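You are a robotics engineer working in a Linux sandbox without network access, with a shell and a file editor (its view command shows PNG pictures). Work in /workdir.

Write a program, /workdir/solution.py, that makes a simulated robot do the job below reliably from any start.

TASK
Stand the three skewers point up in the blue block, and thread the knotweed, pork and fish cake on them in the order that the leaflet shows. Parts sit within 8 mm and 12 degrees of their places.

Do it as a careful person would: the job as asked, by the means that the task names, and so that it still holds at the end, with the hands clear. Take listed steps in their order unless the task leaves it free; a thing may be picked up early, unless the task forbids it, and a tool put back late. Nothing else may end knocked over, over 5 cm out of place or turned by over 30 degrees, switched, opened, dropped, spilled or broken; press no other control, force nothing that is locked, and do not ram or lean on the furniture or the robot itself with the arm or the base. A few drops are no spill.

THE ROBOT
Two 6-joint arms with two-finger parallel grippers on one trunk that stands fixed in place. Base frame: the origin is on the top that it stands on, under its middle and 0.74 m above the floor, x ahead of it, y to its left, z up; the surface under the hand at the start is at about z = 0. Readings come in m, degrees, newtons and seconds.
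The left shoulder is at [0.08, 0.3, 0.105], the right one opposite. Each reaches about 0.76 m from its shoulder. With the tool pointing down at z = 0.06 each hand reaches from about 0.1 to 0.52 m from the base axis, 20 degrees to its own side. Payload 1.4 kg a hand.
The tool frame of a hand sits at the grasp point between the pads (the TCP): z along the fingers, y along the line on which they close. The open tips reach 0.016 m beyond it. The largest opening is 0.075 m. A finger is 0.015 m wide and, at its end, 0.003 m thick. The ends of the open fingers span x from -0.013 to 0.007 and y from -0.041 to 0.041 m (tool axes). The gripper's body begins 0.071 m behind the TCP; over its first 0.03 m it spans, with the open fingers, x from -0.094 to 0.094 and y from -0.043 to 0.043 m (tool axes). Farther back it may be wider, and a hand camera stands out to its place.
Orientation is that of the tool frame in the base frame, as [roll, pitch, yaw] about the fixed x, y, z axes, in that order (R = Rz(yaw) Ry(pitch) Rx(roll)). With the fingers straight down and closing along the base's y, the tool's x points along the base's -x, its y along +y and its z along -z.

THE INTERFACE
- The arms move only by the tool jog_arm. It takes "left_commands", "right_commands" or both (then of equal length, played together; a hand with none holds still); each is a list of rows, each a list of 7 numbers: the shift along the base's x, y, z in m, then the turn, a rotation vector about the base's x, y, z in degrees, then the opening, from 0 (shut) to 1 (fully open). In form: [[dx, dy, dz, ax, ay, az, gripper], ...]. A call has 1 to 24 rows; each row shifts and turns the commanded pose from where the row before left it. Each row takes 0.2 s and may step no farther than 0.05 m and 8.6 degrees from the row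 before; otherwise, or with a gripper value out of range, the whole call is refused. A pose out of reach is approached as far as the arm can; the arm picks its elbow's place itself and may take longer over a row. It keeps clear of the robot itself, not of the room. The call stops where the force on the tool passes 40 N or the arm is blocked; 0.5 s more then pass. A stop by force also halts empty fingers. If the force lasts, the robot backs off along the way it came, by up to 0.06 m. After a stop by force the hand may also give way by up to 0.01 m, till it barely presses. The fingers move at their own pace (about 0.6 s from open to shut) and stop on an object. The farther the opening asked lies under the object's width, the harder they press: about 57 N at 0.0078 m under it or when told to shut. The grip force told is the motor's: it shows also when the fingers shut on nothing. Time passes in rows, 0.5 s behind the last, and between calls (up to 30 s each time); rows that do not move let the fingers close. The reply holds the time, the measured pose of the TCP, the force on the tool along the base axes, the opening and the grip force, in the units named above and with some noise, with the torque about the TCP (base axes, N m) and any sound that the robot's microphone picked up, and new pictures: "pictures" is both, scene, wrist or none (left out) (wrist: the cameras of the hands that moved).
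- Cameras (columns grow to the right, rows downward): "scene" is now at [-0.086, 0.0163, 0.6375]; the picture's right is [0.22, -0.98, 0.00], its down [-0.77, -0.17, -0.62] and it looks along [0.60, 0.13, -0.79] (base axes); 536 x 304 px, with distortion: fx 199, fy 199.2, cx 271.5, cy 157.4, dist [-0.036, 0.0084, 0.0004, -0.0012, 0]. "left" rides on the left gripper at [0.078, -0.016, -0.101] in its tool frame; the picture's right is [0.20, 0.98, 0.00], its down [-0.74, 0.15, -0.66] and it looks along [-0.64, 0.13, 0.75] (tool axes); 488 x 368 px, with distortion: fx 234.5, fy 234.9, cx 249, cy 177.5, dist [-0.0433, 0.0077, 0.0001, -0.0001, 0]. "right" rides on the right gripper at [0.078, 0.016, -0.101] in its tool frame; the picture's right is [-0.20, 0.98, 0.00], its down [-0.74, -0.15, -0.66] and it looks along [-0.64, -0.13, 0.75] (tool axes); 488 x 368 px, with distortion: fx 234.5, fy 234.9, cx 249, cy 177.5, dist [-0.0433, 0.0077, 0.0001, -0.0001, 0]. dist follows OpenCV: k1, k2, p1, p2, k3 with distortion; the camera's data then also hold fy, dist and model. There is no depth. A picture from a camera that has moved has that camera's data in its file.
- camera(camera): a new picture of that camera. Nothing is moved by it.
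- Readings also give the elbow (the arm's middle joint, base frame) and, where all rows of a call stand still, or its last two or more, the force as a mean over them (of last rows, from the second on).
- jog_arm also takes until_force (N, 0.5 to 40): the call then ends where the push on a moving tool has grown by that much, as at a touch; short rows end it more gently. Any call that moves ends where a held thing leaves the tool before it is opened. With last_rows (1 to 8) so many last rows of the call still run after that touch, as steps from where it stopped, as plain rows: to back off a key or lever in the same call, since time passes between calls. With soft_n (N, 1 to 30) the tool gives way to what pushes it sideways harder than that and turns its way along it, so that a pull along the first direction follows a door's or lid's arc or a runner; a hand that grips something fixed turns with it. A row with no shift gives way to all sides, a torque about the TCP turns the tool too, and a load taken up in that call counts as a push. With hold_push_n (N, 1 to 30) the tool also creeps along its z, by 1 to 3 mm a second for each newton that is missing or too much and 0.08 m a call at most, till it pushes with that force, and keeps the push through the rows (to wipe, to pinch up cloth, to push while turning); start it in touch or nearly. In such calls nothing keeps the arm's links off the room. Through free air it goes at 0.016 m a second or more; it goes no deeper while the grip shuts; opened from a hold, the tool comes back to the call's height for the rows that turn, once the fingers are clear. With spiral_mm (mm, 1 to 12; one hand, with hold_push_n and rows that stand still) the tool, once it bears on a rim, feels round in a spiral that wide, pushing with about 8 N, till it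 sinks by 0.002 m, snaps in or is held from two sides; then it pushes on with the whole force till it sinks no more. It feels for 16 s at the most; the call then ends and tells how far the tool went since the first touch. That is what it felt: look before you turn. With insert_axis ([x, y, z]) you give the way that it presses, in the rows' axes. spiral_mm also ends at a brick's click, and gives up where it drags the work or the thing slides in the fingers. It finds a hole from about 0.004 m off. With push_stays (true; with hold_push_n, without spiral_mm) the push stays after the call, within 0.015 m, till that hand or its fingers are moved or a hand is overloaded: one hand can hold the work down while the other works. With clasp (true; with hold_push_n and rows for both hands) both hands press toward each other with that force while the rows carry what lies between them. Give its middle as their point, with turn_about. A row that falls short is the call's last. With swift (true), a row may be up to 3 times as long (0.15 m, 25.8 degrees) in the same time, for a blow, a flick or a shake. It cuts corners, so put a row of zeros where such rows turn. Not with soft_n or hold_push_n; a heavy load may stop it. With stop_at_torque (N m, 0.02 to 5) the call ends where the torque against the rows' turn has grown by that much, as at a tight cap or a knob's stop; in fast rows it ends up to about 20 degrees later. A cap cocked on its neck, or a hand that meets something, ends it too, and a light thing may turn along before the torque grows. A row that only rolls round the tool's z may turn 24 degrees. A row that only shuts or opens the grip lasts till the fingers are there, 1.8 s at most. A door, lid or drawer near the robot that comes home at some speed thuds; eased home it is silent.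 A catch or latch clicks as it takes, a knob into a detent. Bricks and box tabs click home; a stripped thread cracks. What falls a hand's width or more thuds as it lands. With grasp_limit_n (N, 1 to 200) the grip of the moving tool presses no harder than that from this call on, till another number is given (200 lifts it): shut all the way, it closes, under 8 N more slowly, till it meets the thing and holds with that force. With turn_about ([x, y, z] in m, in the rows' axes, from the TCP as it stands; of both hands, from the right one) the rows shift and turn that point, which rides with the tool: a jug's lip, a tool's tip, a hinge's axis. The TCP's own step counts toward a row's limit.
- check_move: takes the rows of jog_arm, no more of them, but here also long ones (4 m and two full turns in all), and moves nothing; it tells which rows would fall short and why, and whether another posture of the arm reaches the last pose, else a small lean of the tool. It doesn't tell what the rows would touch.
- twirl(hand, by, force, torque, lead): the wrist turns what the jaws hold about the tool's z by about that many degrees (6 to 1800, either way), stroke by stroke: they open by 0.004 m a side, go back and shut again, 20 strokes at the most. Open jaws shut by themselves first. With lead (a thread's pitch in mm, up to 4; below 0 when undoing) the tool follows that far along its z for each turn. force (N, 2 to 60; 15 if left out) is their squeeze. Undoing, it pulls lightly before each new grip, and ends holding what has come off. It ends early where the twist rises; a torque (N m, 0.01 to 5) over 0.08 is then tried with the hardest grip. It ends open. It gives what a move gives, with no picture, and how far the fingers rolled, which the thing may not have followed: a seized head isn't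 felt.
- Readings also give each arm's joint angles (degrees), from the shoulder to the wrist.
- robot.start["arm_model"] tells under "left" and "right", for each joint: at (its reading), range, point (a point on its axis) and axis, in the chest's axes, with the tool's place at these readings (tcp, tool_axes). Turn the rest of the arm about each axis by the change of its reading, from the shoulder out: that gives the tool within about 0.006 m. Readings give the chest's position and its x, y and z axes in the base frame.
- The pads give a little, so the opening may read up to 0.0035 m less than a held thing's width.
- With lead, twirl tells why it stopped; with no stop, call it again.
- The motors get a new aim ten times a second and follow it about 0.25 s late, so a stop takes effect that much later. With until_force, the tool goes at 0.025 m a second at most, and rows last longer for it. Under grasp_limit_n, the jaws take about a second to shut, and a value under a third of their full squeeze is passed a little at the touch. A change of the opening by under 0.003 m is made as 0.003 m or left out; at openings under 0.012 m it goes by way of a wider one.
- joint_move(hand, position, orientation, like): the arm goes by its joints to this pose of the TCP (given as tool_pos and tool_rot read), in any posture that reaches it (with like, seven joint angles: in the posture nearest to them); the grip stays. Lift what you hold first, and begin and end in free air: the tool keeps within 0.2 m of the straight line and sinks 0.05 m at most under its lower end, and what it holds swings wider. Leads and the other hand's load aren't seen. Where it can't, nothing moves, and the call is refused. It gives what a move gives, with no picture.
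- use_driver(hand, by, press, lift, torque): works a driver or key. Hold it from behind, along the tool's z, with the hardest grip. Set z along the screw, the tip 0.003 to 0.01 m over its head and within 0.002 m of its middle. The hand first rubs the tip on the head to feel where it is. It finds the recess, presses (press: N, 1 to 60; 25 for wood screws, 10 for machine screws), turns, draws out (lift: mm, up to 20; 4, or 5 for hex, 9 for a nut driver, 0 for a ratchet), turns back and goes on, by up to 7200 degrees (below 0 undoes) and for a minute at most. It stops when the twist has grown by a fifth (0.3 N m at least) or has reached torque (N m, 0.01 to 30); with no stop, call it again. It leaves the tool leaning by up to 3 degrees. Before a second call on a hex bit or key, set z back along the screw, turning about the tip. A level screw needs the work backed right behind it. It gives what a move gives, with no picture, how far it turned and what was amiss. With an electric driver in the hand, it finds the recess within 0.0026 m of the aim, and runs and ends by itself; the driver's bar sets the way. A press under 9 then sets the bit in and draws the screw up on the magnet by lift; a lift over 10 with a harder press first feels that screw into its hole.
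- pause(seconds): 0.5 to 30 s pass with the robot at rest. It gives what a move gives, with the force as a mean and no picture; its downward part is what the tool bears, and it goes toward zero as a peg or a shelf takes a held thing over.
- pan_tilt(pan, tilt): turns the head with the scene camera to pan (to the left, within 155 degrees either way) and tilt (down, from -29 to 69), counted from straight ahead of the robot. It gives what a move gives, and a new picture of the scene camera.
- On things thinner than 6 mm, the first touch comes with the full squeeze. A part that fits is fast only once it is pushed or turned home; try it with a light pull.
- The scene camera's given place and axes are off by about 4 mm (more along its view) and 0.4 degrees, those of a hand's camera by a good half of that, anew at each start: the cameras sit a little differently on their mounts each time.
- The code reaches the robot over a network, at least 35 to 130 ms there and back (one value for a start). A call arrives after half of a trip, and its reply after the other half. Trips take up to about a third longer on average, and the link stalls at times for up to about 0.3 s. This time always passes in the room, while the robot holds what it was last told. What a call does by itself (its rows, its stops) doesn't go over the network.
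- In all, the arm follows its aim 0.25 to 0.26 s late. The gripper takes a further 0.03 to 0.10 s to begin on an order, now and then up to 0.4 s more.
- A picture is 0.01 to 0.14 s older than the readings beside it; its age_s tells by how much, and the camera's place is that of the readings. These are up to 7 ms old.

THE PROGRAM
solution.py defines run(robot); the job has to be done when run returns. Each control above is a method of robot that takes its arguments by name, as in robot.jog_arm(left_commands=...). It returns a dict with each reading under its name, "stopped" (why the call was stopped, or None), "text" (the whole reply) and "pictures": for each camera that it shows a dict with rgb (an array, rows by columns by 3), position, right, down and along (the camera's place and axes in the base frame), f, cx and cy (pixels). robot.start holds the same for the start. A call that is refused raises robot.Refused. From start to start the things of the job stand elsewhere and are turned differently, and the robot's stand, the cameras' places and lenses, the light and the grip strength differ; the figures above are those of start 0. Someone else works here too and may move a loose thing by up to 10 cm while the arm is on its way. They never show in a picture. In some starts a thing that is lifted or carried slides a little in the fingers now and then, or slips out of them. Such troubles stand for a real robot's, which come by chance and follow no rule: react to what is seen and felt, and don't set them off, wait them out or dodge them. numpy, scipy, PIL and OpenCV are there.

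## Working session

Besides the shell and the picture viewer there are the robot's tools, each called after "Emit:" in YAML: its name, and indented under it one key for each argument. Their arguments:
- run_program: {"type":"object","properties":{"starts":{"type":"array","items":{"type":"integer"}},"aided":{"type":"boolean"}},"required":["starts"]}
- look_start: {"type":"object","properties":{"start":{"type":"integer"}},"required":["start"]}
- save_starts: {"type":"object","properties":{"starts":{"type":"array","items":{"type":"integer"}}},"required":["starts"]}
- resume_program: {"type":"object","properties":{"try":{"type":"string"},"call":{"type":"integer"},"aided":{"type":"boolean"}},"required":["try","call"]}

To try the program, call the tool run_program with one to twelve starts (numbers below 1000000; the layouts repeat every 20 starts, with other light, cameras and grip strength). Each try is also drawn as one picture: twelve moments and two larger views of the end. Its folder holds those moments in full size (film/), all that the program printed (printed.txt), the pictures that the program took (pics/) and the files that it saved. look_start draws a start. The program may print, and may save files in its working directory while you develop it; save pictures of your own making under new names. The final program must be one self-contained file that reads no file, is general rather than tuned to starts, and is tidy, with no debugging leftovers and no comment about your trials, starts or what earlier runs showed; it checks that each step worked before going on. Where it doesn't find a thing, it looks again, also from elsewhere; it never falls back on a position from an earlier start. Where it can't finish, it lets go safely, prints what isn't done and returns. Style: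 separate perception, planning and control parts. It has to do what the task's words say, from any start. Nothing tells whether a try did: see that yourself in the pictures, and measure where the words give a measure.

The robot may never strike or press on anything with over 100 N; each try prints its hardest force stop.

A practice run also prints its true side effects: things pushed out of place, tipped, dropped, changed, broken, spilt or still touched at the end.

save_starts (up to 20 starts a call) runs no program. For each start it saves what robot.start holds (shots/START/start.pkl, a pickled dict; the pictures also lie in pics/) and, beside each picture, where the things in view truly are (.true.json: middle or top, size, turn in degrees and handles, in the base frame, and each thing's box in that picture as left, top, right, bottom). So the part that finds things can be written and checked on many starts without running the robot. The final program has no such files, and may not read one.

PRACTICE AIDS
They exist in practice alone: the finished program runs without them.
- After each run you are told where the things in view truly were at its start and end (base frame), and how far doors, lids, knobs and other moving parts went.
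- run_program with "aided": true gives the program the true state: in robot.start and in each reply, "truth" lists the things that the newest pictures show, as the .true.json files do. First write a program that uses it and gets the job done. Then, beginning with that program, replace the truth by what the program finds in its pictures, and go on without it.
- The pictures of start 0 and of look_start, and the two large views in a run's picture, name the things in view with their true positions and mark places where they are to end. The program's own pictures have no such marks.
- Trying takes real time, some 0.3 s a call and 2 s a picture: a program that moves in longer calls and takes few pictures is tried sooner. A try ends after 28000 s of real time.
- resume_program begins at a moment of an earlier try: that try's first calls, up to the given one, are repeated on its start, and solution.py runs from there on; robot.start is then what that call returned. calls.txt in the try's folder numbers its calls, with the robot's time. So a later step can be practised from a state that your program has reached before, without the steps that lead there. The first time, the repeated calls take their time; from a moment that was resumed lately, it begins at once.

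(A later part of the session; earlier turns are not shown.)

```bash
cd /workdir && ls && wc -l dev/src/* dev/*.py && cat tmp/dryA.txt | tail -30
```

```text
dev
pics
runs
shots
solution.py
start0
tmp
   277 dev/src/00_head.py
    46 dev/src/05_body.py
   604 dev/src/10_vision.py
   309 dev/src/20_world.py
   497 dev/src/30_plan.py
   126 dev/src/40_hand.py
   484 dev/src/50_job.py
    28 dev/a1.py
    54 dev/a2.py
   112 dev/boxfit.py
     4 dev/build.py
    14 dev/cam.py
    71 dev/dry.py
    19 dev/ed.py
    27 dev/fv.py
    10 dev/jumps.py
    41 dev/kin.py
    22 dev/load.py
    19 dev/mont.py
    14 dev/pv.py
    29 dev/replay.py
  2353 dev/sol.py
    36 dev/t_col.py
    21 dev/t_held.py
    25 dev/t_leaf.py
    19 dev/t_rings.py
    21 dev/t_rings2.py
    12 dev/t_scene.py
    58 dev/t_survey.py
    10 dev/v1.py
    22 dev/v2.py
    12 dev/v3.py
    70 dev/wrap.py
    82 dev/x1.py
    31 dev/x2.py
    28 dev/x3.py
    17 dev/x4.py
    52 dev/xbase.py
  5676 total
[416] Done.
0 cpu 35 calls 416 rows 2385
[410] Done.
1 cpu 38 calls 410 rows 2372
[411] Done.
2 cpu 35 calls 411 rows 2288
[409] Done.
3 cpu 33 calls 409 rows 2238
[412] Done.
4 cpu 47 calls 412 rows 2391
[414] Done.
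5 cpu 129 calls 414 rows 2412
[408] Done.
6 cpu 41 calls 408 rows 2258
[411] Done.
7 cpu 41 calls 411 rows 2334
```

```bash
cd /workdir && cat dev/src/00_head.py dev/src/05_body.py
```

```text
"""Stand three skewers in the blue block and thread the food on them as the leaflet shows.

The file has four parts: the arms' geometry, perception, planning and control. Lengths are
in metres, angles in radians unless a name says otherwise, and poses are 4 x 4 matrices in
the base frame. A twist is a turn about a pose's own origin followed by a shift, base axes.
"""
import contextlib
import functools
import heapq
import itertools
from dataclasses import dataclass, field

import cv2
import numpy as np
from scipy.spatial.transform import Rotation

SIDES = ("left", "right")
OUTWARD = {"left": 1.0, "right": -1.0}
UP = np.array([0.0, 0.0, 1.0])
DEG = np.pi / 180

# The things of the job
BOX_SIZE = {"block": (0.2, 0.072, 0.04), "holder": (0.16, 0.05, 0.026)}
SLOT_PITCH = {"block": 0.062, "holder": 0.05}
SLOT_FLOOR = {"block": 0.009, "holder": 0.006}
SKEWER_LENGTH, SKEWER_RADIUS = 0.15, 0.002
PADDLE = (0.01, 0.004, 0.028)
RING_SIZE = {"knotweed": (0.009, 0.024), "pork": (0.0135, 0.022), "fish cake": (0.0115, 0.022)}
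HOLE_RADIUS = 0.0042
TRAY_SIZE = (0.2, 0.17, 0.018)
FLOOR = 0.001

# The leaflet, from the middle of its foot: three blue drawings, and the finished stacks
CARD_SIZE, CARD_LEAN = (0.42, 0.31), 30 * DEG
DRAWN_BLOCK = np.array([(0, 0), (0.081, -0.011), (0.091, -0.001), (0.091, 0.015), (0.011, 0.026),
                        (0, 0.016)])
BLUE_PATCHES = (DRAWN_BLOCK + (-0.1975, 0.189), DRAWN_BLOCK + (0.0045, 0.049),
                np.array([(0.105, 0.0535), (0.197, 0.0535), (0.197, 0.0865), (0.105, 0.0865)]))
DRAWN_STACKS = np.array([(0.0248, 0.0696, 0), (0.05, 0.0666, 0), (0.0748, 0.0634, 0)])
DRAWN_RING_STEP = np.array([0, 0.0097, 0])
DRAWN_HUES = {"knotweed": 39, "pork": -32, "fish cake": 12}
SKEWERS, LAYERS = 3, 4

# The hand, in tool axes: rows of (z, x of the far edge, thickness) outline a finger
FULL_OPENING = 0.075
FINGER = np.array([(0.016, -0.007, 0.003), (0.0, -0.022, 0.006), (-0.02, -0.04, 0.012),
                   (-0.038, -0.06, 0.019), (-0.05, -0.095, 0.024), (-0.075, -0.095, 0.025)])
FINGER_FRONT = 0.006
PAD = np.array([-0.003, 0, 0.008])


class Setback(Exception):
    """A step did not work out."""


# =========================================================================================
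# Geometry
# =========================================================================================

def unit(v):
    v = np.asarray(v, float)
    return v / np.maximum(np.linalg.norm(v, axis=-1, keepdims=True), 1e-12)


def length(v):
    return np.linalg.norm(v, axis=-1)


def ramp(x, low, high):
    return np.clip((x - low) / (high - low), 0, 1)


def wrap(angle, period=2 * np.pi):
    return (angle + period / 2) % period - period / 2


def turn(vector):
    """Rotation matrices of rotation vectors."""
    vector = np.asarray(vector, float)
    return Rotation.from_rotvec(vector.reshape(-1, 3)).as_matrix().reshape(*vector.shape, 3)


def frame(rotation=np.eye(3), origin=(0, 0, 0)):
    rotation, origin = np.asarray(rotation, float), np.asarray(origin, float)
    pose = np.zeros(np.broadcast_shapes(rotation.shape[:-2], origin.shape[:-1]) + (4, 4))
    pose[..., :3, :3], pose[..., :3, 3], pose[..., 3, 3] = rotation, origin, 1
    return pose


def inverse(pose):
    back = np.swapaxes(pose[..., :3, :3], -1, -2)
    return frame(back, -(back @ pose[..., :3, 3:])[..., 0])


def apply(pose, points):
    """Points (n, 3) or one point, carried by one pose or by many."""
    points = np.asarray(points, float)
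    if points.ndim == 1:
        return pose[..., :3, :3] @ points + pose[..., :3, 3]
    return points @ np.swapaxes(pose[..., :3, :3], -1, -2) + pose[..., None, :3, 3]


def nudged(pose, twist):
    twist = np.asarray(twist, float)
    return frame(turn(twist[..., :3]) @ pose[..., :3, :3], pose[..., :3, 3] + twist[..., 3:])


def shifted(pose, shift):
    return frame(pose[..., :3, :3], pose[..., :3, 3] + shift)


def twist_between(start, end):
    spin = Rotation.from_matrix(end[:3, :3] @ start[:3, :3].T).as_rotvec()
    return np.r_[spin, end[:3, 3] - start[:3, 3]]


def straight(start, end, step=0.005):
    """Poses along the straight way between two poses, with both ends."""
    twist = twist_between(start, end)
    count = int(max(length(twist[3:]), 0.15 * length(twist[:3])) / step) + 2
    return nudged(start, np.linspace(0, 1, count)[:, None] * twist)


def on_table(x, y, yaw):
    return frame(turn(np.multiply.outer(yaw, UP)), np.stack(np.broadcast_arrays(x, y, 0.0), -1))


def place_of(pose):
    """The x, y and yaw of a pose on the table."""
    return np.r_[pose[:2, 3], heading(pose[:3, 0])]


def heading(vector):
    return np.arctan2(vector[..., 1], vector[..., 0])


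def along(axis, origin):
    """A pose whose z is the given axis."""
    z = unit(axis)
    x = unit(np.cross(np.eye(3)[np.argmin(np.abs(z))], z))
    return frame(np.c_[x, np.cross(z, x), z], origin)


def tool_pose(origin, azimuth, tilt, roll=0.0):
    """Fingers tilted from straight down toward an azimuth, the camera under them."""
    return frame(turn(np.multiply.outer(azimuth, UP)) @ turn(np.multiply.outer(tilt, [0, -1, 0]))
                 @ np.diag([-1.0, 1, -1]) @ turn(np.multiply.outer(roll, UP)), origin)


def grid(*axes):
    """All combinations of the values, as one flat array for each axis."""
    return [a.ravel() for a in np.meshgrid(*axes, indexing="ij")]


class Chain:
    """The nominal kinematics of one arm, for one posture or many at a time."""

    JOINTS = [0, 1, 3, 4, 5, 6]
    MASSES = np.array([1.4, 1.0, 0.45, 0.4, 0.7])

    def __init__(self, model, chest):
        self.limits = np.radians(model["range"])[self.JOINTS]
        self.zero = np.radians(model["at"])[self.JOINTS]
        self.points = np.array(model["point"])[self.JOINTS] + chest
        self.axes = unit(np.array(model["axis"])[self.JOINTS])
        rotation = Rotation.from_matrix(np.transpose(model["tool_axes"])).as_matrix()
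        self.tool = frame(rotation, np.add(model["tcp"], chest))
        square = np.r_[self.zero[:4], np.pi / 2, self.zero[5]]
        self.tool, self.points, self.axes = self.forward(square)
        self.zero = square
        reach = (self.points[4] - self.points[5]) @ self.axes[5]
        self.wrist = self.points[5] + reach * self.axes[5]

    def forward(self, q):
        """The tool's pose, and a point on each joint's axis with that axis."""
        turns = turn((np.asarray(q) - self.zero)[..., None] * self.axes)
        link, points, axes = frame(origin=np.zeros(turns.shape[:-3] + (3,))), [], []
        for i, (point, axis) in enumerate(zip(self.points, self.axes)):
            points.append(apply(link, point))
            axes.append(link[..., :3, :3] @ axis)
            link = link @ frame(turns[..., i, :, :], point - turns[..., i, :, :] @ point)
        return link @ self.tool, np.stack(points, -2), np.stack(axes, -2)

    def backward(self, pose):
        """The elbow-up joint angles for a pose; NaN where it is out of reach."""
        motion = pose @ inverse(self.tool)
        wrist = apply(motion, self.wrist) - self.points[0]
        swing = wrap(heading(wrist) - heading(self.wrist - self.points[0]))
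        back = turn(np.multiply.outer(-swing, UP))
        pitch_axis, yaw_axis = self.axes[1], self.axes[4]
        basis = np.c_[pitch_axis, yaw_axis, np.cross(pitch_axis, yaw_axis)]
        m = basis.T @ back @ motion[..., :3, :3] @ basis
        pitch = np.arctan2(-m[..., 1, 2], m[..., 2, 2])
        yaw = np.arcsin(np.clip(m[..., 0, 2], -1, 1))
        roll = np.arctan2(-m[..., 0, 1], m[..., 0, 0]) * np.sign(basis[:, 2] @ self.axes[5])

        def planar(v):
            return v @ np.cross(pitch_axis, UP) - 1j * (v @ UP)

        upper, fore = planar(np.diff(self.points[1:4], axis=0))
        goal = (planar((back @ wrist[..., None])[..., 0] + self.points[0] - self.points[1])
                - planar(self.wrist - self.points[3]) * np.exp(1j * pitch))
        cosine = (abs(goal) ** 2 - abs(upper) ** 2 - abs(fore) ** 2) / (2 * abs(upper * fore))
        bend = np.arccos(np.clip(cosine, -1, 1)) - np.angle(fore / upper)
        lift = np.angle(goal / (upper + fore * np.exp(1j * bend)))
        q = self.zero + np.stack([swing * self.axes[0, 2], lift, bend,
                                  wrap(pitch - lift - bend), yaw, roll], -1)
        usable = (abs(cosine) < 0.98) & (length(wrist[..., :2]) > 0.07)
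        return np.where(usable[..., None], q, np.nan)

    def weight_torques(self, q):
        tool, points, axes = self.forward(q)
        centres = np.stack([points[..., 1:3, :].mean(-2), points[..., 2:4, :].mean(-2),
                            points[..., 3, :], points[..., 4, :],
                            apply(tool, [-0.044, 0, -0.09])], -2)
        borne = self.MASSES * (np.arange(1, 6) >= np.arange(6)[:, None])
        moments = borne @ centres - borne.sum(1)[:, None] * points
        return (axes * np.cross(moments, -9.81 * UP)).sum(-1)


class ArmModel:
    """Where an arm truly is for given readings.

    The errors are those of the base's pose, of each joint's zero, of its sag under the
    arm's weight and of its play, and that of the camera's mount.
    """

    BASE, ZERO, SAG, PLAY, MOUNT = (slice(6 * i, 6 * i + 6) for i in range(5))
    USUAL = np.r_[np.zeros(12), np.radians([0, 0.04, 0.04, 0.5, 1.2, 0]),
                  np.radians([-0.09, 0, 0, 0, 0, 0]), np.zeros(6)]
    SPREAD = np.r_[np.radians([1, 1, 0.3]), [0.015] * 3, np.radians([1, 1.2, 1.5, 3, 2, 2]),
                   np.radians([0.001, 0.05, 0.07, 0.4, 1.2, 0.01]),
                   np.radians([0.04, 0.02, 0.02, 0.02, 0.03, 0.05]),
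                   np.radians([0.25] * 3), [0.002] * 3]

    def __init__(self, chain):
        self.chain = chain
        self.errors = self.USUAL.copy()

    def base(self):
        foot = frame(origin=self.chain.points[0])
        return nudged(foot, self.errors[self.BASE]) @ inverse(foot)

    def bend(self, q, play):
        e = self.errors
        return e[self.ZERO] + e[self.SAG] * self.chain.weight_torques(q) + e[self.PLAY] * play

    def forward(self, q, play=0.0):
        """The true pose of the tool, and true points and directions of the joints' axes."""
        tool, points, axes = self.chain.forward(q + self.bend(q, play))
        base = self.base()
        return base @ tool, apply(base, points), axes @ base[:3, :3].T

    def backward(self, pose, play=0.0):
        """The joint readings at which the tool truly is at a pose."""
        q = self.chain.backward(inverse(self.base()) @ pose)
        return q - self.bend(np.nan_to_num(q - self.errors[self.ZERO]), play)

    def room(self, q):
        """How far a posture is from the nearest joint limit."""
        low, high = self.chain.limits.T
        return np.nan_to_num(np.minimum(q - low, high - q).min(-1), nan=-np.pi)

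    def lens(self, given):
        """The camera's true pose in the tool frame."""
        return nudged(given, self.errors[self.MOUNT])

    def camera(self, q, play, given):
        """The camera's true pose, and the twist that each error gives it."""
        tool, points, axes = self.forward(q, play)
        pose = tool @ self.lens(given)
        eye = pose[:3, 3]
        joints = np.r_[axes.T, np.cross(axes, eye - points).T]
        base = np.eye(6)
        base[3:, :3] = np.cross(np.eye(3), eye - points[0]).T
        return pose, np.hstack([base, joints, joints * self.chain.weight_torques(q),
                                joints * play, np.kron(np.eye(2), tool[:3, :3])])
def filled(low, high, radius):
    """Spheres (x, y, z, radius) that fill a box."""
    rows = [np.linspace(a + radius, b - radius, int(max(b - a - radius, 0) / (1.4 * radius)) + 1)
            if b - a > 2.4 * radius else [(a + b) / 2] for a, b in zip(low, high)]
    return np.stack(grid(*rows, [radius]), -1)


def rod(start, end, radius, count):
    """Spheres along one line or many."""
    shares = np.linspace(0, 1, count)[:, None]
    centres = np.multiply(1 - shares, np.expand_dims(start, -2)) + shares * np.expand_dims(end, -2)
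    return np.concatenate([centres, np.full(centres.shape[:-1] + (1,), radius)], -1)


def carried(pose, spheres):
    centres = apply(pose, spheres[:, :3])
    return np.concatenate([centres, np.broadcast_to(spheres[:, 3:], centres[..., :1].shape)], -1)


@functools.lru_cache(maxsize=64)
def hand_spheres(side, opening):
    """The fingers, the gripper's body and the camera, in tool axes."""
    finger, z = [], FINGER[0, 0]
    while z > FINGER[-1, 0] + 0.02:
        thickness = np.interp(-z, -FINGER[:, 0], FINGER[:, 2])
        radius = max(0.6 * thickness, 0.002)
        far = np.interp(radius - z, -FINGER[:, 0], FINGER[:, 1])
        finger.append(filled((far, opening / 2, z - 2 * radius),
                             (FINGER_FRONT, opening / 2 + 2 * radius, z), radius))
        z -= 1.4 * radius
    finger = np.vstack(finger)
    camera = (0.084, -0.016 * OUTWARD[side], -0.107)
    root = filled((-0.095, opening / 2 + 0.008, -0.072), (0.006, opening / 2 + 0.028, -0.05), 0.01)
    finger = np.vstack([finger, root])
    return np.vstack([finger, finger * [1, -1, 1, 1],
                      filled((-0.095, -0.047, -0.095), (0.004, 0.047, -0.063), 0.015),
                      rod((-0.044, 0, -0.1), (-0.044, 0, -0.18), 0.032, 5),
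                      rod((0, 0, -0.107), camera, 0.007, 8), rod(camera, camera, 0.02, 1)])


def link_spheres(points):
    """The upper arm, forearm and wrist, from the points on the joints' axes."""
    shoulder, elbow, pitch, yaw = (points[..., i, :] for i in range(1, 5))
    bracket = elbow + 0.055 * unit(np.cross(np.cross(pitch - elbow, UP), pitch - elbow))
    return np.concatenate([rod((shoulder + elbow) / 2, elbow, 0.045, 4),
                           rod(bracket, pitch, 0.045, 7), rod(pitch, yaw, 0.04, 3)], -2)
```

```bash
cd /workdir && sed -n 1,330p dev/src/10_vision.py
```

```text
# =========================================================================================
# Perception
# =========================================================================================

JITTER = np.r_[[0.06 * DEG] * 3, [0.0003] * 3]


def sample(image, pixels):
    """An image's values at fractional pixels (..., 2)."""
    flat = np.asarray(pixels, np.float32).reshape(-1, 2)
    padded = np.resize(flat, (len(flat) // 1024 + 1, 1024, 2))
    values = cv2.remap(image, padded, None, cv2.INTER_LINEAR, borderMode=cv2.BORDER_REPLICATE)
    values = values.reshape(-1, *image.shape[2:])[:len(flat)]
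    return values.reshape(*np.shape(pixels)[:-1], *image.shape[2:])


class Picture:
    """An undistorted picture, its colours, and where its camera is believed to be."""

    def __init__(self, camera, data, posture=None):
        self.camera = camera
        axes = Rotation.from_matrix(np.transpose([data["right"], data["down"], data["along"]]))
        self.given = self.pose = frame(axes.as_matrix(), data["position"])
        self.posture, self.jitter = posture, JITTER
        self.focus = np.array([data["f"], data.get("fy", data["f"])])
        self.centre = np.array([data["cx"], data["cy"]])
        matrix = np.array([[self.focus[0], 0, self.centre[0]], [0, self.focus[1], self.centre[1]],
                           [0, 0, 1]])
        self.size = np.array(data["rgb"].shape[1::-1])
        maps = cv2.initUndistortRectifyMap(matrix, np.asarray(data.get("dist", np.zeros(5))), None,
                                           matrix, tuple(self.size), cv2.CV_32FC1)
        self.rgb = cv2.remap(data["rgb"], *maps, cv2.INTER_CUBIC).astype(np.float32)
        self.cover = np.full(self.rgb.shape[:2], 9, np.float32)
        self.likeness = {}

        smooth = cv2.GaussianBlur(self.rgb, (0, 0), 0.7)
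        red, green, blue = np.moveaxis(np.log(smooth + 6), -1, 0)
        self.light, warm, lush = smooth.mean(-1), red - blue, green - (red + blue) / 2
        grey = (self.light > 70) & (smooth.max(-1) < 245) & (abs(warm - 0.08) < 0.33)
        grey &= abs(lush) < 0.12
        self.warm = warm - (np.median(warm[grey]) if grey.any() else 0)
        self.lush = lush - (np.median(lush[grey]) if grey.any() else 0)
        self.tones = np.log(cv2.GaussianBlur(self.rgb, (0, 0), 0.5) + 25)

    @property
    def eye(self):
        return self.pose[:3, 3]

    def like(self, kind):
        """How much each pixel has the colour of a kind of thing, from 0 to 1."""
        if kind not in self.likeness:
            self.likeness[kind] = COLOURS[kind](self).astype(np.float32)
        return self.likeness[kind]

    def tinted(self, hue, width, faint, full):
        off = abs(np.degrees(np.arctan2(self.lush, self.warm)) - hue)
        return ramp(np.hypot(self.lush, self.warm), faint, full) * ramp(-off, -2 * width, -width)

    def blue_print(self):
        paper = cv2.morphologyEx(self.light, cv2.MORPH_CLOSE, np.ones((41, 41)))
        return ramp(-self.warm, 0.02, 0.2) * ramp(1 - self.light / (paper + 1), 0.2, 0.4)

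    def glitter(self):
        slopes = [cv2.Sobel(self.tones.mean(-1), cv2.CV_32F, *order) for order in ((1, 0), (0, 1))]
        return cv2.GaussianBlur(ramp(np.hypot(*slopes), 0.1, 0.5), (0, 0), 1)

    def flatten(self, local):
        return local[..., :2] / np.maximum(local[..., 2:], 1e-3) * self.focus + self.centre

    def project(self, points):
        return self.flatten(apply(inverse(self.pose), points))

    def rays(self, pixels):
        flat = (np.asarray(pixels) - self.centre) / self.focus
        return np.concatenate([flat, np.ones_like(flat[..., :1])], -1) @ self.pose[:3, :3].T

    def on_level(self, pixels, height):
        rays = self.rays(pixels)
        return self.eye + rays * (height - self.eye[2]) / np.minimum(rays[..., 2:], -1e-3)

    def shows(self, local, border=3):
        """Which points, in the camera's frame, lie in the picture with nothing before them."""
        pixels = self.flatten(local)
        inside = ((pixels > border) & (pixels < self.size - 1 - border)).all(-1)
        column, row = np.moveaxis(np.clip(pixels + 0.5, 0, self.size - 1).astype(int), -1, 0)
        return inside & (local[..., 2] > 0.02) & (local[..., 2] < self.cover[row, column])

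    def sees(self, points, border=3):
        return self.shows(apply(inverse(self.pose), points), border)

    def is_near(self, points):
        """Which points are near enough, and seen steeply enough, to make out small things."""
        sight = self.eye - points
        return (length(sight) < 0.42) & (unit(sight)[..., 2] > 0.45)

    def hide_behind(self, spheres):
        """Notes how far the view reaches at each pixel before it meets one of the spheres."""
        self.cover[:] = 9
        local = apply(inverse(self.pose), spheres[:, :3])
        for i in np.argsort(-local[:, 2] - spheres[:, 3]):
            (x, y, depth), radius = local[i], spheres[i, 3]
            if depth > 1.2 * radius and np.hypot(x, y) < 2 * depth:
                across = self.focus[0] * radius / depth
                axes = 16 * across * np.array([length(local[i]) / depth, 1])
                cv2.ellipse(self.cover, tuple((16 * self.flatten(local[i])).astype(int)),
                            tuple(axes.astype(int)), np.degrees(np.arctan2(y, x)), 0, 360,
                            float(depth + radius), -1, cv2.LINE_8, 4)


COLOURS = {
    "block": lambda p: np.sqrt(ramp(-p.warm, 0.04, 0.3)) * ramp(p.light, 30, 50),
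    "holder": lambda p: ramp(p.warm, 0.35, 0.6) * ramp(-p.lush, -0.12, -0.03),
    "leaflet": Picture.blue_print,
    "tray": Picture.glitter,
    "skewer": lambda p: p.tinted(15, 6, 0.08, 0.4),
    "knotweed": lambda p: p.tinted(43, 12, 0.05, 0.25),
    "pork": lambda p: p.tinted(-27, 10, 0.04, 0.18),
    "fish cake": lambda p: p.tinted(5, 12, 0.02, 0.15),
}


def prism(section, low, high, step, place=np.eye(4)):
    """Points along a convex prism's edges, each with its two faces' normals and its run."""
    corners = np.c_[section, np.zeros(len(section))]
    sides = unit(np.cross(np.roll(corners, -1, 0) - corners, UP))
    rows = []
    for i, (corner, after) in enumerate(zip(corners, np.roll(corners, -1, 0))):
        for start, end, *faces in ((corner + high * UP, after + high * UP, UP, sides[i]),
                                   (corner + low * UP, after + low * UP, -UP, sides[i]),
                                   (corner + low * UP, corner + high * UP, sides[i - 1], sides[i])):
            count = int(length(end - start) / step) + 1
            run = unit(np.cross(*faces)) * length(end - start) / count
            rows += [[start + (k + 0.5) / count * (end - start), *faces, run] for k in range(count)]
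    return np.array(rows) @ place[:3, :3].T + np.outer([1, 0, 0, 0], place[:3, 3])


class Solid:
    """A thing of one colour, made of prisms, as a camera sees its edges."""

    SHARP = 0.0

    def __init__(self, kind, *prisms):
        self.kind = kind
        self.points, self.first, self.second, self.runs = np.swapaxes(np.concatenate(prisms), 0, 1)

    def outline(self, poses, creases=False):
        """The edge points seen from a camera, for poses (k, 4, 4) in that camera's frame.

        Gives the index of the pose and of the point, the point in the camera's frame, the
        outward normal in the picture, the edge's seen length, and whether it is on the rim.
        """
        sight = inverse(poses)[:, None, :3, 3] - self.points
        first, second = ((sight * normals).sum(-1) > 0 for normals in (self.first, self.second))
        k, n = np.nonzero((first | second) if creases else (first != second))
        rotations = poses[k, :3, :3]
        local = -np.einsum("nij,nj->ni", rotations, sight[k, n])
        outward = np.cross(self.runs[n], unit(sight[k, n])) * np.where(first[k, n], 1, -1)[:, None]
        normals = unit(np.einsum("nij,nj->ni", rotations[:, :2], outward))
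        return k, n, local, normals, length(outward), first[k, n] != second[k, n]

    def contrast(self, picture, poses, gap):
        """For each pose, how well the outline parts this kind's colour from others.

        Gives the match, up to 1 for a perfect one in full view, and the share that is in view.
        """
        k, _, local, normals, weights, _ = self.outline(inverse(picture.pose) @ poses)
        pixels, like = picture.flatten(local), picture.like(self.kind)
        seen = weights * picture.shows(local) / np.bincount(k, weights, len(poses))[k]
        inner, outer = pixels - gap * normals, pixels + gap * normals
        step = sample(like, inner) - sample(like, outer)
        if self.SHARP:
            jump = length(sample(picture.tones, inner) - sample(picture.tones, outer)) / np.sqrt(gap)
            coloured = np.sqrt(sample(like, pixels - max(gap, 1.5) * normals))
            step += self.SHARP * (1.4 * coloured * jump / (jump + 0.35) - step)
        return np.bincount(k, seen * step, len(poses)), np.bincount(k, seen, len(poses))

    def share_seen(self, picture, pose):
        return self.contrast(picture, pose[None], 1.5)[1][0]

    def edges(self, picture, pose, reach):
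        """Finds the edges within some pixels of where they should be."""
        wide = reach > 3
        _, n, local, normals, _, rim = self.outline((inverse(picture.pose) @ pose)[None], not wide)
        keep = picture.shows(local, 5) & (wide | (self.points[n, 2] > 0.008))
        points, normals, rim = self.points[n[keep]], normals[keep], rim[keep]
        pixels, like = picture.flatten(local[keep]), picture.like(self.kind)
        steps = np.arange(-reach - 1.5, reach + 1.51, 0.5)
        lines = pixels[:, None] + steps[:, None] * normals[:, None]
        if wide:
            values = sample(like, lines)
            slopes = 28 * (values[:, :-4] - values[:, 4:])
        else:
            across = (normals[:, ::-1] * [1, -1])[:, None]
            values = sum(sample(picture.rgb, lines + d * across) for d in (-1.5, -0.5, 0.5, 1.5)) / 4
            change = unit(values[:, :4].mean(1) - values[:, -4:].mean(1))
            slopes = np.einsum("nsc,nc->ns", values[:, 1:-3] - values[:, 3:-1], change)
        peak = np.clip(slopes.argmax(1), 1, slopes.shape[1] - 2)
        before, top, after = (slopes[np.arange(len(peak)), peak + d] for d in (-1, 0, 1))
        between = 0.5 * (before - after) / np.minimum(before - 2 * top + after, -1e-6)
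        found = pixels + (steps[2 + peak] + 0.5 * np.clip(between, -1, 1))[:, None] * normals
        good = (top > 4) & (top >= before) & (top >= after)
        good &= (sample(like, found - 3 * normals) > 0.25)
        good &= rim | (sample(like, found + 3 * normals) > 0.3)
        return Edges(points[good], normals[good], found[good], np.minimum(top[good] / 25, 1))


class Skewer(Solid):
    """A skewer from its foot along z, the wide side of its paddle along x."""

    SHARP = 0.5

    def __init__(self, low):
        paddle = [prism(rectangle(*PADDLE[:2]), 0, PADDLE[2], 0.0015)] if low < PADDLE[2] else []
        point = SKEWER_LENGTH - 0.008
        shaft = prism(circle(SKEWER_RADIUS, 8), max(low, PADDLE[2]), point, 0.005)
        shaft = shaft[abs(shaft[:, 1, 2]) < 0.5]
        tip = prism(circle(SKEWER_RADIUS / 2, 6), point, SKEWER_LENGTH - 0.001, 0.003)
        super().__init__("skewer", *paddle, shaft, tip[tip[:, 1, 2] > -0.5])


class Ring(Solid):
    """A ring about its middle, its hole along z, perhaps squeezed to a width along y."""

    SHARP = 0.5

    def __init__(self, kind, width=1.0):
        self.radius, self.height = RING_SIZE[kind]
        self.shape = disc(1.0) * [1, min(width / (2 * self.radius), 1), 1]
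        super().__init__(kind, prism(self.radius * self.shape[:, :2], -self.height / 2,
                                     self.height / 2, 0.007))

    def end_face(self, picture, poses):
        """Evidence for or against the hole and the near rim of the end that faces the camera."""
        local = inverse(picture.pose) @ poses
        facing = -(unit(local[:, :3, 3]) * local[:, :3, 2]).sum(-1)
        end = shifted(local, np.sign(facing)[:, None] * self.height / 2 * local[:, :3, 2])
        hole, face = (apply(end, self.shape * (HOLE_RADIUS + d)) for d in (-0.0016, 0.002))
        dark, bright = (sample(picture.tones, picture.flatten(p)).mean(-1) for p in (hole, face))
        coloured = np.sqrt(sample(picture.like(self.kind), picture.flatten(face)))
        evidence = np.tanh(1.5 * (bright - dark)) * (0.5 + 0.5 * coloured) - 0.15
        evidence = (evidence * picture.shows(face)).mean(1)

        rim = apply(end, self.shape * self.radius)
        near = ramp(-(unit(rim - end[:, None, :3, 3]) * unit(rim)).sum(-1), 0, 0.6)
        down = unit(picture.flatten(local[:, :3, 3]) - picture.flatten(end[:, :3, 3]))[:, None]
        above, below = (sample(picture.tones, picture.flatten(rim) + d * down) for d in (-1, 1))
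        crease = (np.tanh(3 * length(above - below)) - 0.4) * near * picture.shows(rim)
        return (0.3 * evidence + 0.2 * crease.mean(1)) * ramp(abs(facing), 0.08, 0.25)

    def contrast(self, picture, poses, gap):
        match, seen = super().contrast(picture, poses, gap)
        return match + self.end_face(picture, poses), seen


@dataclass
class Edges:
    """Points of a solid, and the lines in a picture on which they were found."""
    points: np.ndarray
    normals: np.ndarray
    pixels: np.ndarray
    weights: np.ndarray

    def misfit(self, picture, pose):
        """Distances from the lines in pixels, the points, and the distances' gradients."""
        points = apply(pose, self.points)
        local = apply(inverse(picture.pose), points)
        pull = self.normals * picture.focus / local[:, 2:]
        gradients = np.c_[pull, -(pull * local[:, :2]).sum(1) / local[:, 2]]
        distances = ((picture.flatten(local) - self.pixels) * self.normals).sum(1)
        return distances, points, gradients @ picture.pose[:3, :3].T


def rectangle(length_, width):
    return np.array([(1, -1), (1, 1), (-1, 1), (-1, -1)]) * [length_ / 2, width / 2]


def circle(radius, count=12):
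    angles = np.linspace(0, 2 * np.pi, count, endpoint=False)
    return radius * np.c_[np.cos(angles), np.sin(angles)]


def disc(radius):
    """Points round the origin on a level."""
    return np.c_[circle(radius), np.zeros(12)]


CARD_FACE = frame(turn([0, CARD_LEAN, 0]) @ np.array([[0, 0, -1], [-1, 0, 0], [0, 1, 0]]))
BOXES = {kind: Solid(kind, prism(rectangle(*size[:2]), 0, size[2], 0.005))
         for kind, size in BOX_SIZE.items()}
BLUE_PRINT = Solid("leaflet", *(prism(patch, -1e-4, 0, 0.008, CARD_FACE) for patch in BLUE_PATCHES))
SOLIDS = {"skewer": Skewer(0), **{kind: Ring(kind) for kind in RING_SIZE}}


def search(score, spread, gaps, count=400):
    """The offset that scores best, among those to be expected from a spread (size x ways).

    score(offsets, gap) rates many offsets; each gap is one round, narrower than the last.
    """
    random = np.random.default_rng(0)
    ways = spread.shape[1]
    best, cloud = np.zeros((1, ways)), np.eye(ways) * 1.3
    for i, gap in enumerate(gaps):
        draws = random.standard_normal((count if i else 3 * count, ways)) @ cloud.T
        tried = np.vstack([best, draws + best[random.integers(len(best), size=len(draws))]])
        rated = score(tried @ spread.T, gap) - 0.004 * (tried ** 2).sum(1)
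        best = tried[np.argsort(-rated)[:max(count // 25, 2 * ways)]]
        cloud = np.linalg.cholesky(0.5 * np.cov(best.T) + 0.1 * cloud @ cloud.T)
    return spread @ best[0]


def fit(pictures, solid, pose, pivot, doubt, gaps=(3, 2.5, 2, 1.5, 1.5, 1, 1, 1, 1)):
    """Betters a thing's pose; gives it and the match where the thing is in view.

    doubt holds how far it may be turned about, and shifted along, the axes of the pivot pose.
    """
    def moved(twists):
        return nudged(pivot, twists) @ inverse(pivot) @ pose

    def score(twists, gap):
        return sum(solid.contrast(p, moved(twists), gap)[0] for p in pictures)

    spread = (np.kron(np.eye(2), pivot[:3, :3]) * doubt)[:, np.flatnonzero(doubt)]
    best = moved(search(score, spread, gaps, 50 * spread.shape[1]))
    return best, match_of(pictures, solid, best)


def match_of(pictures, solid, pose):
    match, seen = np.sum([solid.contrast(p, pose[None], 1.5) for p in pictures], 0)[:, 0]
    return match / max(seen, 0.25)
```

```bash
cd /workdir && sed -n 331,604p dev/src/10_vision.py
```

```text
def ring_guesses(picture, kind, ground):
    """Likely poses of rings of a kind that stand or lie on points of the ground."""
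    solid, scale = SOLIDS[kind], picture.focus[0] / np.median(length(ground - picture.eye))
    like = cv2.blur(picture.like(kind), (int(0.01 * scale) + 1,) * 2)
    filling = sample(like, picture.project(ground + UP * solid.height / 2))
    spots = ground[np.argsort(-filling)[:min(3000, (filling > 0.3).sum())]]
    stances = [frame(origin=UP * solid.height / 2)]
    stances += [along([*axis, 0], UP * solid.radius) for axis in circle(1, 16)[:8]]
    if not len(spots):
        return
    rated = np.array([solid.contrast(picture, shifted(stance, spots), 0.0025 * scale)[0]
                      for stance in stances])
    for _ in range(9):
        if rated.max() < 0.2:
            return
        apart = length(spots - spots[rated.max(0).argmax()])
        near = np.where(apart < 0.012, rated, -1)
        yield shifted(stances[0], spots[near[0].argmax()])
        yield shifted(stances[1 + near[1:].max(1).argmax()], spots[near[1:].max(0).argmax()])
        rated[:, apart < 0.016] = -1


def is_standing(pose):
    return abs(pose[2, 2]) > 0.7


def refine_ring(picture, kind, pose):
    """Betters a loose ring's pose and gives the match; lying counts as the less likely stance."""
    lying = not is_standing(pose)
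    pose, match = fit([picture], SOLIDS[kind], pose, frame(origin=pose[:3, 3]),
                      [0, 0, 12 * DEG * lying, 0.002, 0.002, 0], (2, 1.5, 1, 1))
    return pose, match - 0.06 * lying


def find_rings(picture, ground):
    """The rings in full view on points of the ground as (pose, match, kind), the best first."""
    ground = ground[picture.sees(ground + 0.011 * UP, 8) & picture.is_near(ground)]
    found = [(*refine_ring(picture, kind, pose), kind) for kind in RING_SIZE if len(ground)
             for pose in ring_guesses(picture, kind, ground)]
    kept = []
    for pose, match, kind in sorted(found, key=lambda entry: -entry[1]):
        for other, better, name in kept:
            apart = (pose - other)[:3, 3]
            if better > match + 0.08:
                apart = np.cross(apart, unit(pose[:3, 3] - picture.eye))
            if length(apart) < 0.85 * (RING_SIZE[kind][0] + RING_SIZE[name][0]):
                break
        else:
            if SOLIDS[kind].share_seen(picture, pose) > 0.8:
                kept.append((pose, match, kind))
    return kept


def find_lying_skewer(picture):
    """The pose and match of the likeliest skewer that lies about in a picture."""
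    step, level = 0.0015, 0.015
    spots = np.stack(grid(np.arange(0, 0.55, step), np.arange(-0.6, 0.6, step), [level]), -1)
    colour = sample(picture.like("skewer"), picture.project(spots))
    colour *= picture.sees(spots) & picture.is_near(spots)
    colour = colour.reshape(len(np.arange(0, 0.55, step)), -1)
    x, y = (a.reshape(101, 101) for a in grid(*[step * np.arange(-50, 51)] * 2))
    lines = []
    for run in circle(1, 120)[:60]:
        off = abs(x * run[1] - y * run[0])
        ridge = ramp(-off, -0.003, -0.001) - 0.5 * ramp(-abs(off - 0.007), -0.003, -0.001)
        response = cv2.filter2D(colour, -1, ridge * (np.hypot(x, y) < SKEWER_LENGTH / 2))
        lines.append((response.max(), spots[response.argmax()], np.r_[run, 0]))
    _, middle, run = max(lines, key=lambda line: line[0])
    fits, sight = [], middle - picture.eye
    for height, way in itertools.product((0.003, 0.02, 0.042), (run, -run)):
        centre = frame(np.c_[np.cross(UP, way), UP, way], middle + sight * (height - level) / sight[2])
        pose = centre @ frame(origin=-UP * SKEWER_LENGTH / 2)
        fits.append(fit([picture], SOLIDS["skewer"], pose, centre,
                        [6 * DEG, 1.5 * DEG, 0, 0.0015, 0.003, 0.012], (4, 3, 2, 2, 1.5, 1, 1)))
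    return max(fits, key=lambda entry: entry[1] * SOLIDS["skewer"].share_seen(picture, entry[0]))


def refine_place(pictures, solid, place, doubt, gaps):
    """Betters a thing's x, y and yaw on the table; gives them and the match."""
    def score(offsets, gap):
        return np.mean([solid.contrast(p, on_table(*(place + offsets).T), gap)[0] for p in pictures], 0)

    offset = search(score, np.diag(doubt), gaps, 150)
    return place + offset, score(offset[None], gaps[-1])[0]


def find_on_table(picture, solid, yaws):
    """Searches the table for a large thing; gives its x, y, yaw and the match."""
    places = np.stack(grid(np.arange(0.05, 0.58, 0.01), np.arange(-0.35, 0.45, 0.01), yaws), -1)
    top = np.flatnonzero(solid.first[:, 2] > 0.3)
    top = top[::len(top) // 14]
    inner = solid.points[top] - 0.01 * solid.second[top]
    filling = sample(picture.like(solid.kind), picture.project(apply(on_table(*places.T), inner)))
    places = places[np.argsort(-filling.mean(1))[:2500]]
    rough = places[solid.contrast(picture, on_table(*places.T), 2.5)[0].argmax()]
    return refine_place([picture], solid, rough, [0.008, 0.008, 5 * DEG], (2.5, 2, 1.5, 1.5))


def find_heap(picture, kind):
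    """Roughly where most of a kind's colour lies on the table."""
    spots = np.stack(grid(np.arange(0.05, 0.55, 0.004), np.arange(-0.6, 0.6, 0.004), [0.015]), -1)
    colour = sample(picture.like(kind), picture.project(spots)) ** 2 * picture.sees(spots)
    amount = cv2.GaussianBlur(colour.reshape(125, -1), (0, 0), 12, borderType=cv2.BORDER_CONSTANT)
    return spots[amount.argmax()]


def find_tray(pictures, guesses):
    """The pose of a tray near one of some places, from the glitter along its rim."""
    def rim(inset):
        half, run = np.array(TRAY_SIZE[:2]) / 2 - inset, np.linspace(-0.75, 0.75, 9)
        sides = np.r_[np.c_[grid(run, [-1, 1])].T, np.c_[grid([-1, 1], run)].T] * half
        return np.c_[sides, np.full(len(sides), TRAY_SIZE[2] - 0.002)]

    def score(places, gap):
        poses, total = on_table(*places.T), 0
        on, off = (apply(poses, rim(inset)) for inset in (0.004, -0.003 - 0.004 * gap))
        for picture in pictures:
            inner, outer = (sample(picture.like("tray"), picture.project(p)) for p in (on, off))
            total += ((inner - outer) * picture.sees(on) * picture.sees(off)).mean(1)
        return total

    places = np.array([guess + search(lambda offsets, gap: score(guess + offsets, gap),
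                                      np.diag([0.02, 0.02, 15 * DEG]), (3, 3, 2, 2, 1, 1), 600)
                       for guess in np.array(guesses)])
    return on_table(*places[score(places, 1).argmax()])


def is_elsewhere(picture, solid, place):
    """Whether a large thing is missing from a picture, or fits much better in another place."""
    (match,), (seen,) = solid.contrast(picture, on_table(*place)[None], 2)
    if seen < 0.25:
        return False
    other, better = refine_place([picture], solid, place, [0.015, 0.015, 5 * DEG], (8, 6, 4, 3, 2))
    apart = length((other - place) * [1, 1, 0.1]) > 0.005
    return match < 0.12 * seen or (apart and better > 1.4 * match + 0.08)


def drawn_rings(card):
    """Where the leaflet draws the rings of the finished stacks, stack by stack from below."""
    spots = DRAWN_STACKS[:, None] + np.arange(LAYERS)[:, None] * DRAWN_RING_STEP
    return apply(card @ CARD_FACE, spots.reshape(-1, 3))


def read_leaflet(picture, card):
    """The kinds of ring on each skewer from below, or None if the drawing is not clear."""
    spots = drawn_rings(card)
    warm, lush = (sample(tint, picture.project(spots)) for tint in (picture.warm, picture.lush))
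    off = abs(np.degrees(np.arctan2(lush, warm))[:, None] - list(DRAWN_HUES.values()))
    if not picture.sees(spots).all() or off.min(1).max() > 11 or np.hypot(warm, lush).min() < 0.18:
        return None
    return np.array(list(DRAWN_HUES))[off.argmin(1)].reshape(-1, LAYERS).tolist()


class Survey:
    """One estimate of the arms' errors, the head camera's, and where block and holder stand.

    Each picture adds the edges of the two boxes. They are solved for together until settle()
    folds them into the prior.
    """

    PART = {"left": slice(0, 30), "right": slice(30, 60), "scene": slice(60, 66),
            "block": slice(66, 69), "holder": slice(69, 72)}
    UNKNOWN_PLACE = np.array([0.01, 0.01, 4 * DEG])

    def __init__(self, models):
        self.models = models
        self.prior = np.r_[ArmModel.USUAL, ArmModel.USUAL, np.zeros(12)]
        self.prior_spread = np.diag(np.r_[ArmModel.SPREAD, ArmModel.SPREAD, [0.4 * DEG] * 3,
                                          [0.004] * 3, self.UNKNOWN_PLACE, self.UNKNOWN_PLACE] ** 2)
        self.state, self.spread, self.sights = self.prior.copy(), self.prior_spread.copy(), {}
        for side, model in models.items():
            model.errors = self.state[self.PART[side]]

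    def pose(self, kind):
        return on_table(*self.state[self.PART[kind]])

    def settle(self):
        self.prior, self.prior_spread, self.sights = self.state.copy(), self.spread.copy(), {}

    def loosen(self, kind, doubt, place=None):
        """Allows for a box having moved, to a given place or by a little."""
        part = self.PART[kind]
        if place is not None:
            self.state[part] = place
        self.spread[part, part] += np.diag(np.square(doubt))
        self.settle()

    def predict(self, picture):
        """The pose of a picture's camera, and the twist that each unknown gives it."""
        part, effect = self.PART[picture.camera], np.zeros((6, len(self.state)))
        if picture.posture is None:
            pose, effect[:, part] = nudged(picture.given, self.state[part]), np.eye(6)
        else:
            q, play, reading = picture.posture
            pose, effect[:, part] = self.models[picture.camera].camera(
                q, play, inverse(reading) @ picture.given)
        return pose, effect

    def equations(self, picture, found, noise):
        """A picture's normal equations, over the unknowns and then its own jitter."""
        pose, effect = self.predict(picture)
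        jitter = self.sights[picture][1]
        picture.pose = nudged(pose, jitter)
        size = len(self.state)
        matrix = np.diag(np.r_[np.zeros(size), picture.jitter ** -2])
        vector = np.r_[np.zeros(size), jitter * picture.jitter ** -2]
        for kind, edges in found.items():
            box = self.pose(kind)
            distances, points, gradients = edges.misfit(picture, box)
            own = -np.c_[np.cross(points - picture.eye, gradients), gradients]
            rows = np.c_[own @ effect, own]
            rows[:, self.PART[kind]] = np.c_[gradients[:, :2],
                                             np.cross(points - box[:3, 3], gradients)[:, 2]]
            weights = edges.weights / (noise ** 2 + distances ** 2)
            matrix += rows.T @ (rows * weights[:, None])
            vector += rows.T @ (weights * distances)
        return matrix, vector

    def solve(self, noise=0.6, rounds=2):
        size, trust = len(self.state), np.linalg.inv(self.prior_spread)
        for _ in range(rounds):
            matrix, vector, rests = trust.copy(), trust @ (self.state - self.prior), []
            for picture, (found, _) in self.sights.items():
                m, v = self.equations(picture, found, noise)
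                rest = np.linalg.solve(m[size:, size:], np.c_[m[size:, :size], v[size:]])
                matrix += m[:size, :size] - m[:size, size:] @ rest[:, :-1]
                vector += v[:size] - m[:size, size:] @ rest[:, -1]
                rests.append(rest)
            self.spread = np.linalg.inv(matrix)
            step = -self.spread @ vector
            self.state += step
            for (picture, (_, jitter)), rest in zip(self.sights.items(), rests):
                jitter -= rest @ np.r_[step, 1]
                picture.pose = nudged(self.predict(picture)[0], jitter)

    def lock_on(self, picture):
        """Where the boxes seem to stand, searched as far as the estimate leaves them open."""
        effect, poses = self.predict(picture)[1], {}
        for kind, solid in BOXES.items():
            box = poses[kind] = self.pose(kind)
            relative = -effect
            relative[3:] -= np.cross(effect[:3].T, box[:3, 3] - picture.eye).T
            relative[[3, 4, 2], self.PART[kind]] = np.eye(3)
            spread = np.linalg.cholesky(relative @ self.spread @ relative.T + np.diag(picture.jitter ** 2))
            if length(spread[3:].ravel()) > 0.002:
                poses[kind] = nudged(box, search(
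                    lambda twists, gap: solid.contrast(picture, nudged(box, twists), gap)[0],
                    spread, (7, 5, 4, 3, 2), 200))
        return poses

    def add(self, picture, hiding):
        """Takes a picture in, with the spheres that may hide parts of the boxes in it."""
        before = self.state.copy(), self.spread.copy()
        poses, found = self.lock_on(picture), {}
        self.sights[picture] = found, np.zeros(6)
        for kind, solid in BOXES.items():
            match, seen = solid.contrast(picture, poses[kind][None], 3)
            if seen > 0.2 and match > 0.25 * seen:
                found[kind] = solid.edges(picture, poses[kind], 5)
        for noise in (20, 4, 1.5):
            self.solve(noise, 1)
        picture.hide_behind(hiding())
        for reach in (4, 2.5, 2):
            found.update({kind: BOXES[kind].edges(picture, self.pose(kind), reach) for kind in found})
            self.solve(max(reach / 4, 0.6))
        astray = [kind for kind, solid in BOXES.items()
                  if is_elsewhere(picture, solid, self.state[self.PART[kind]])]
        if astray:
            del self.sights[picture]
            self.state[:], self.spread = before
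            picture.pose = self.predict(picture)[0]
        return astray
```

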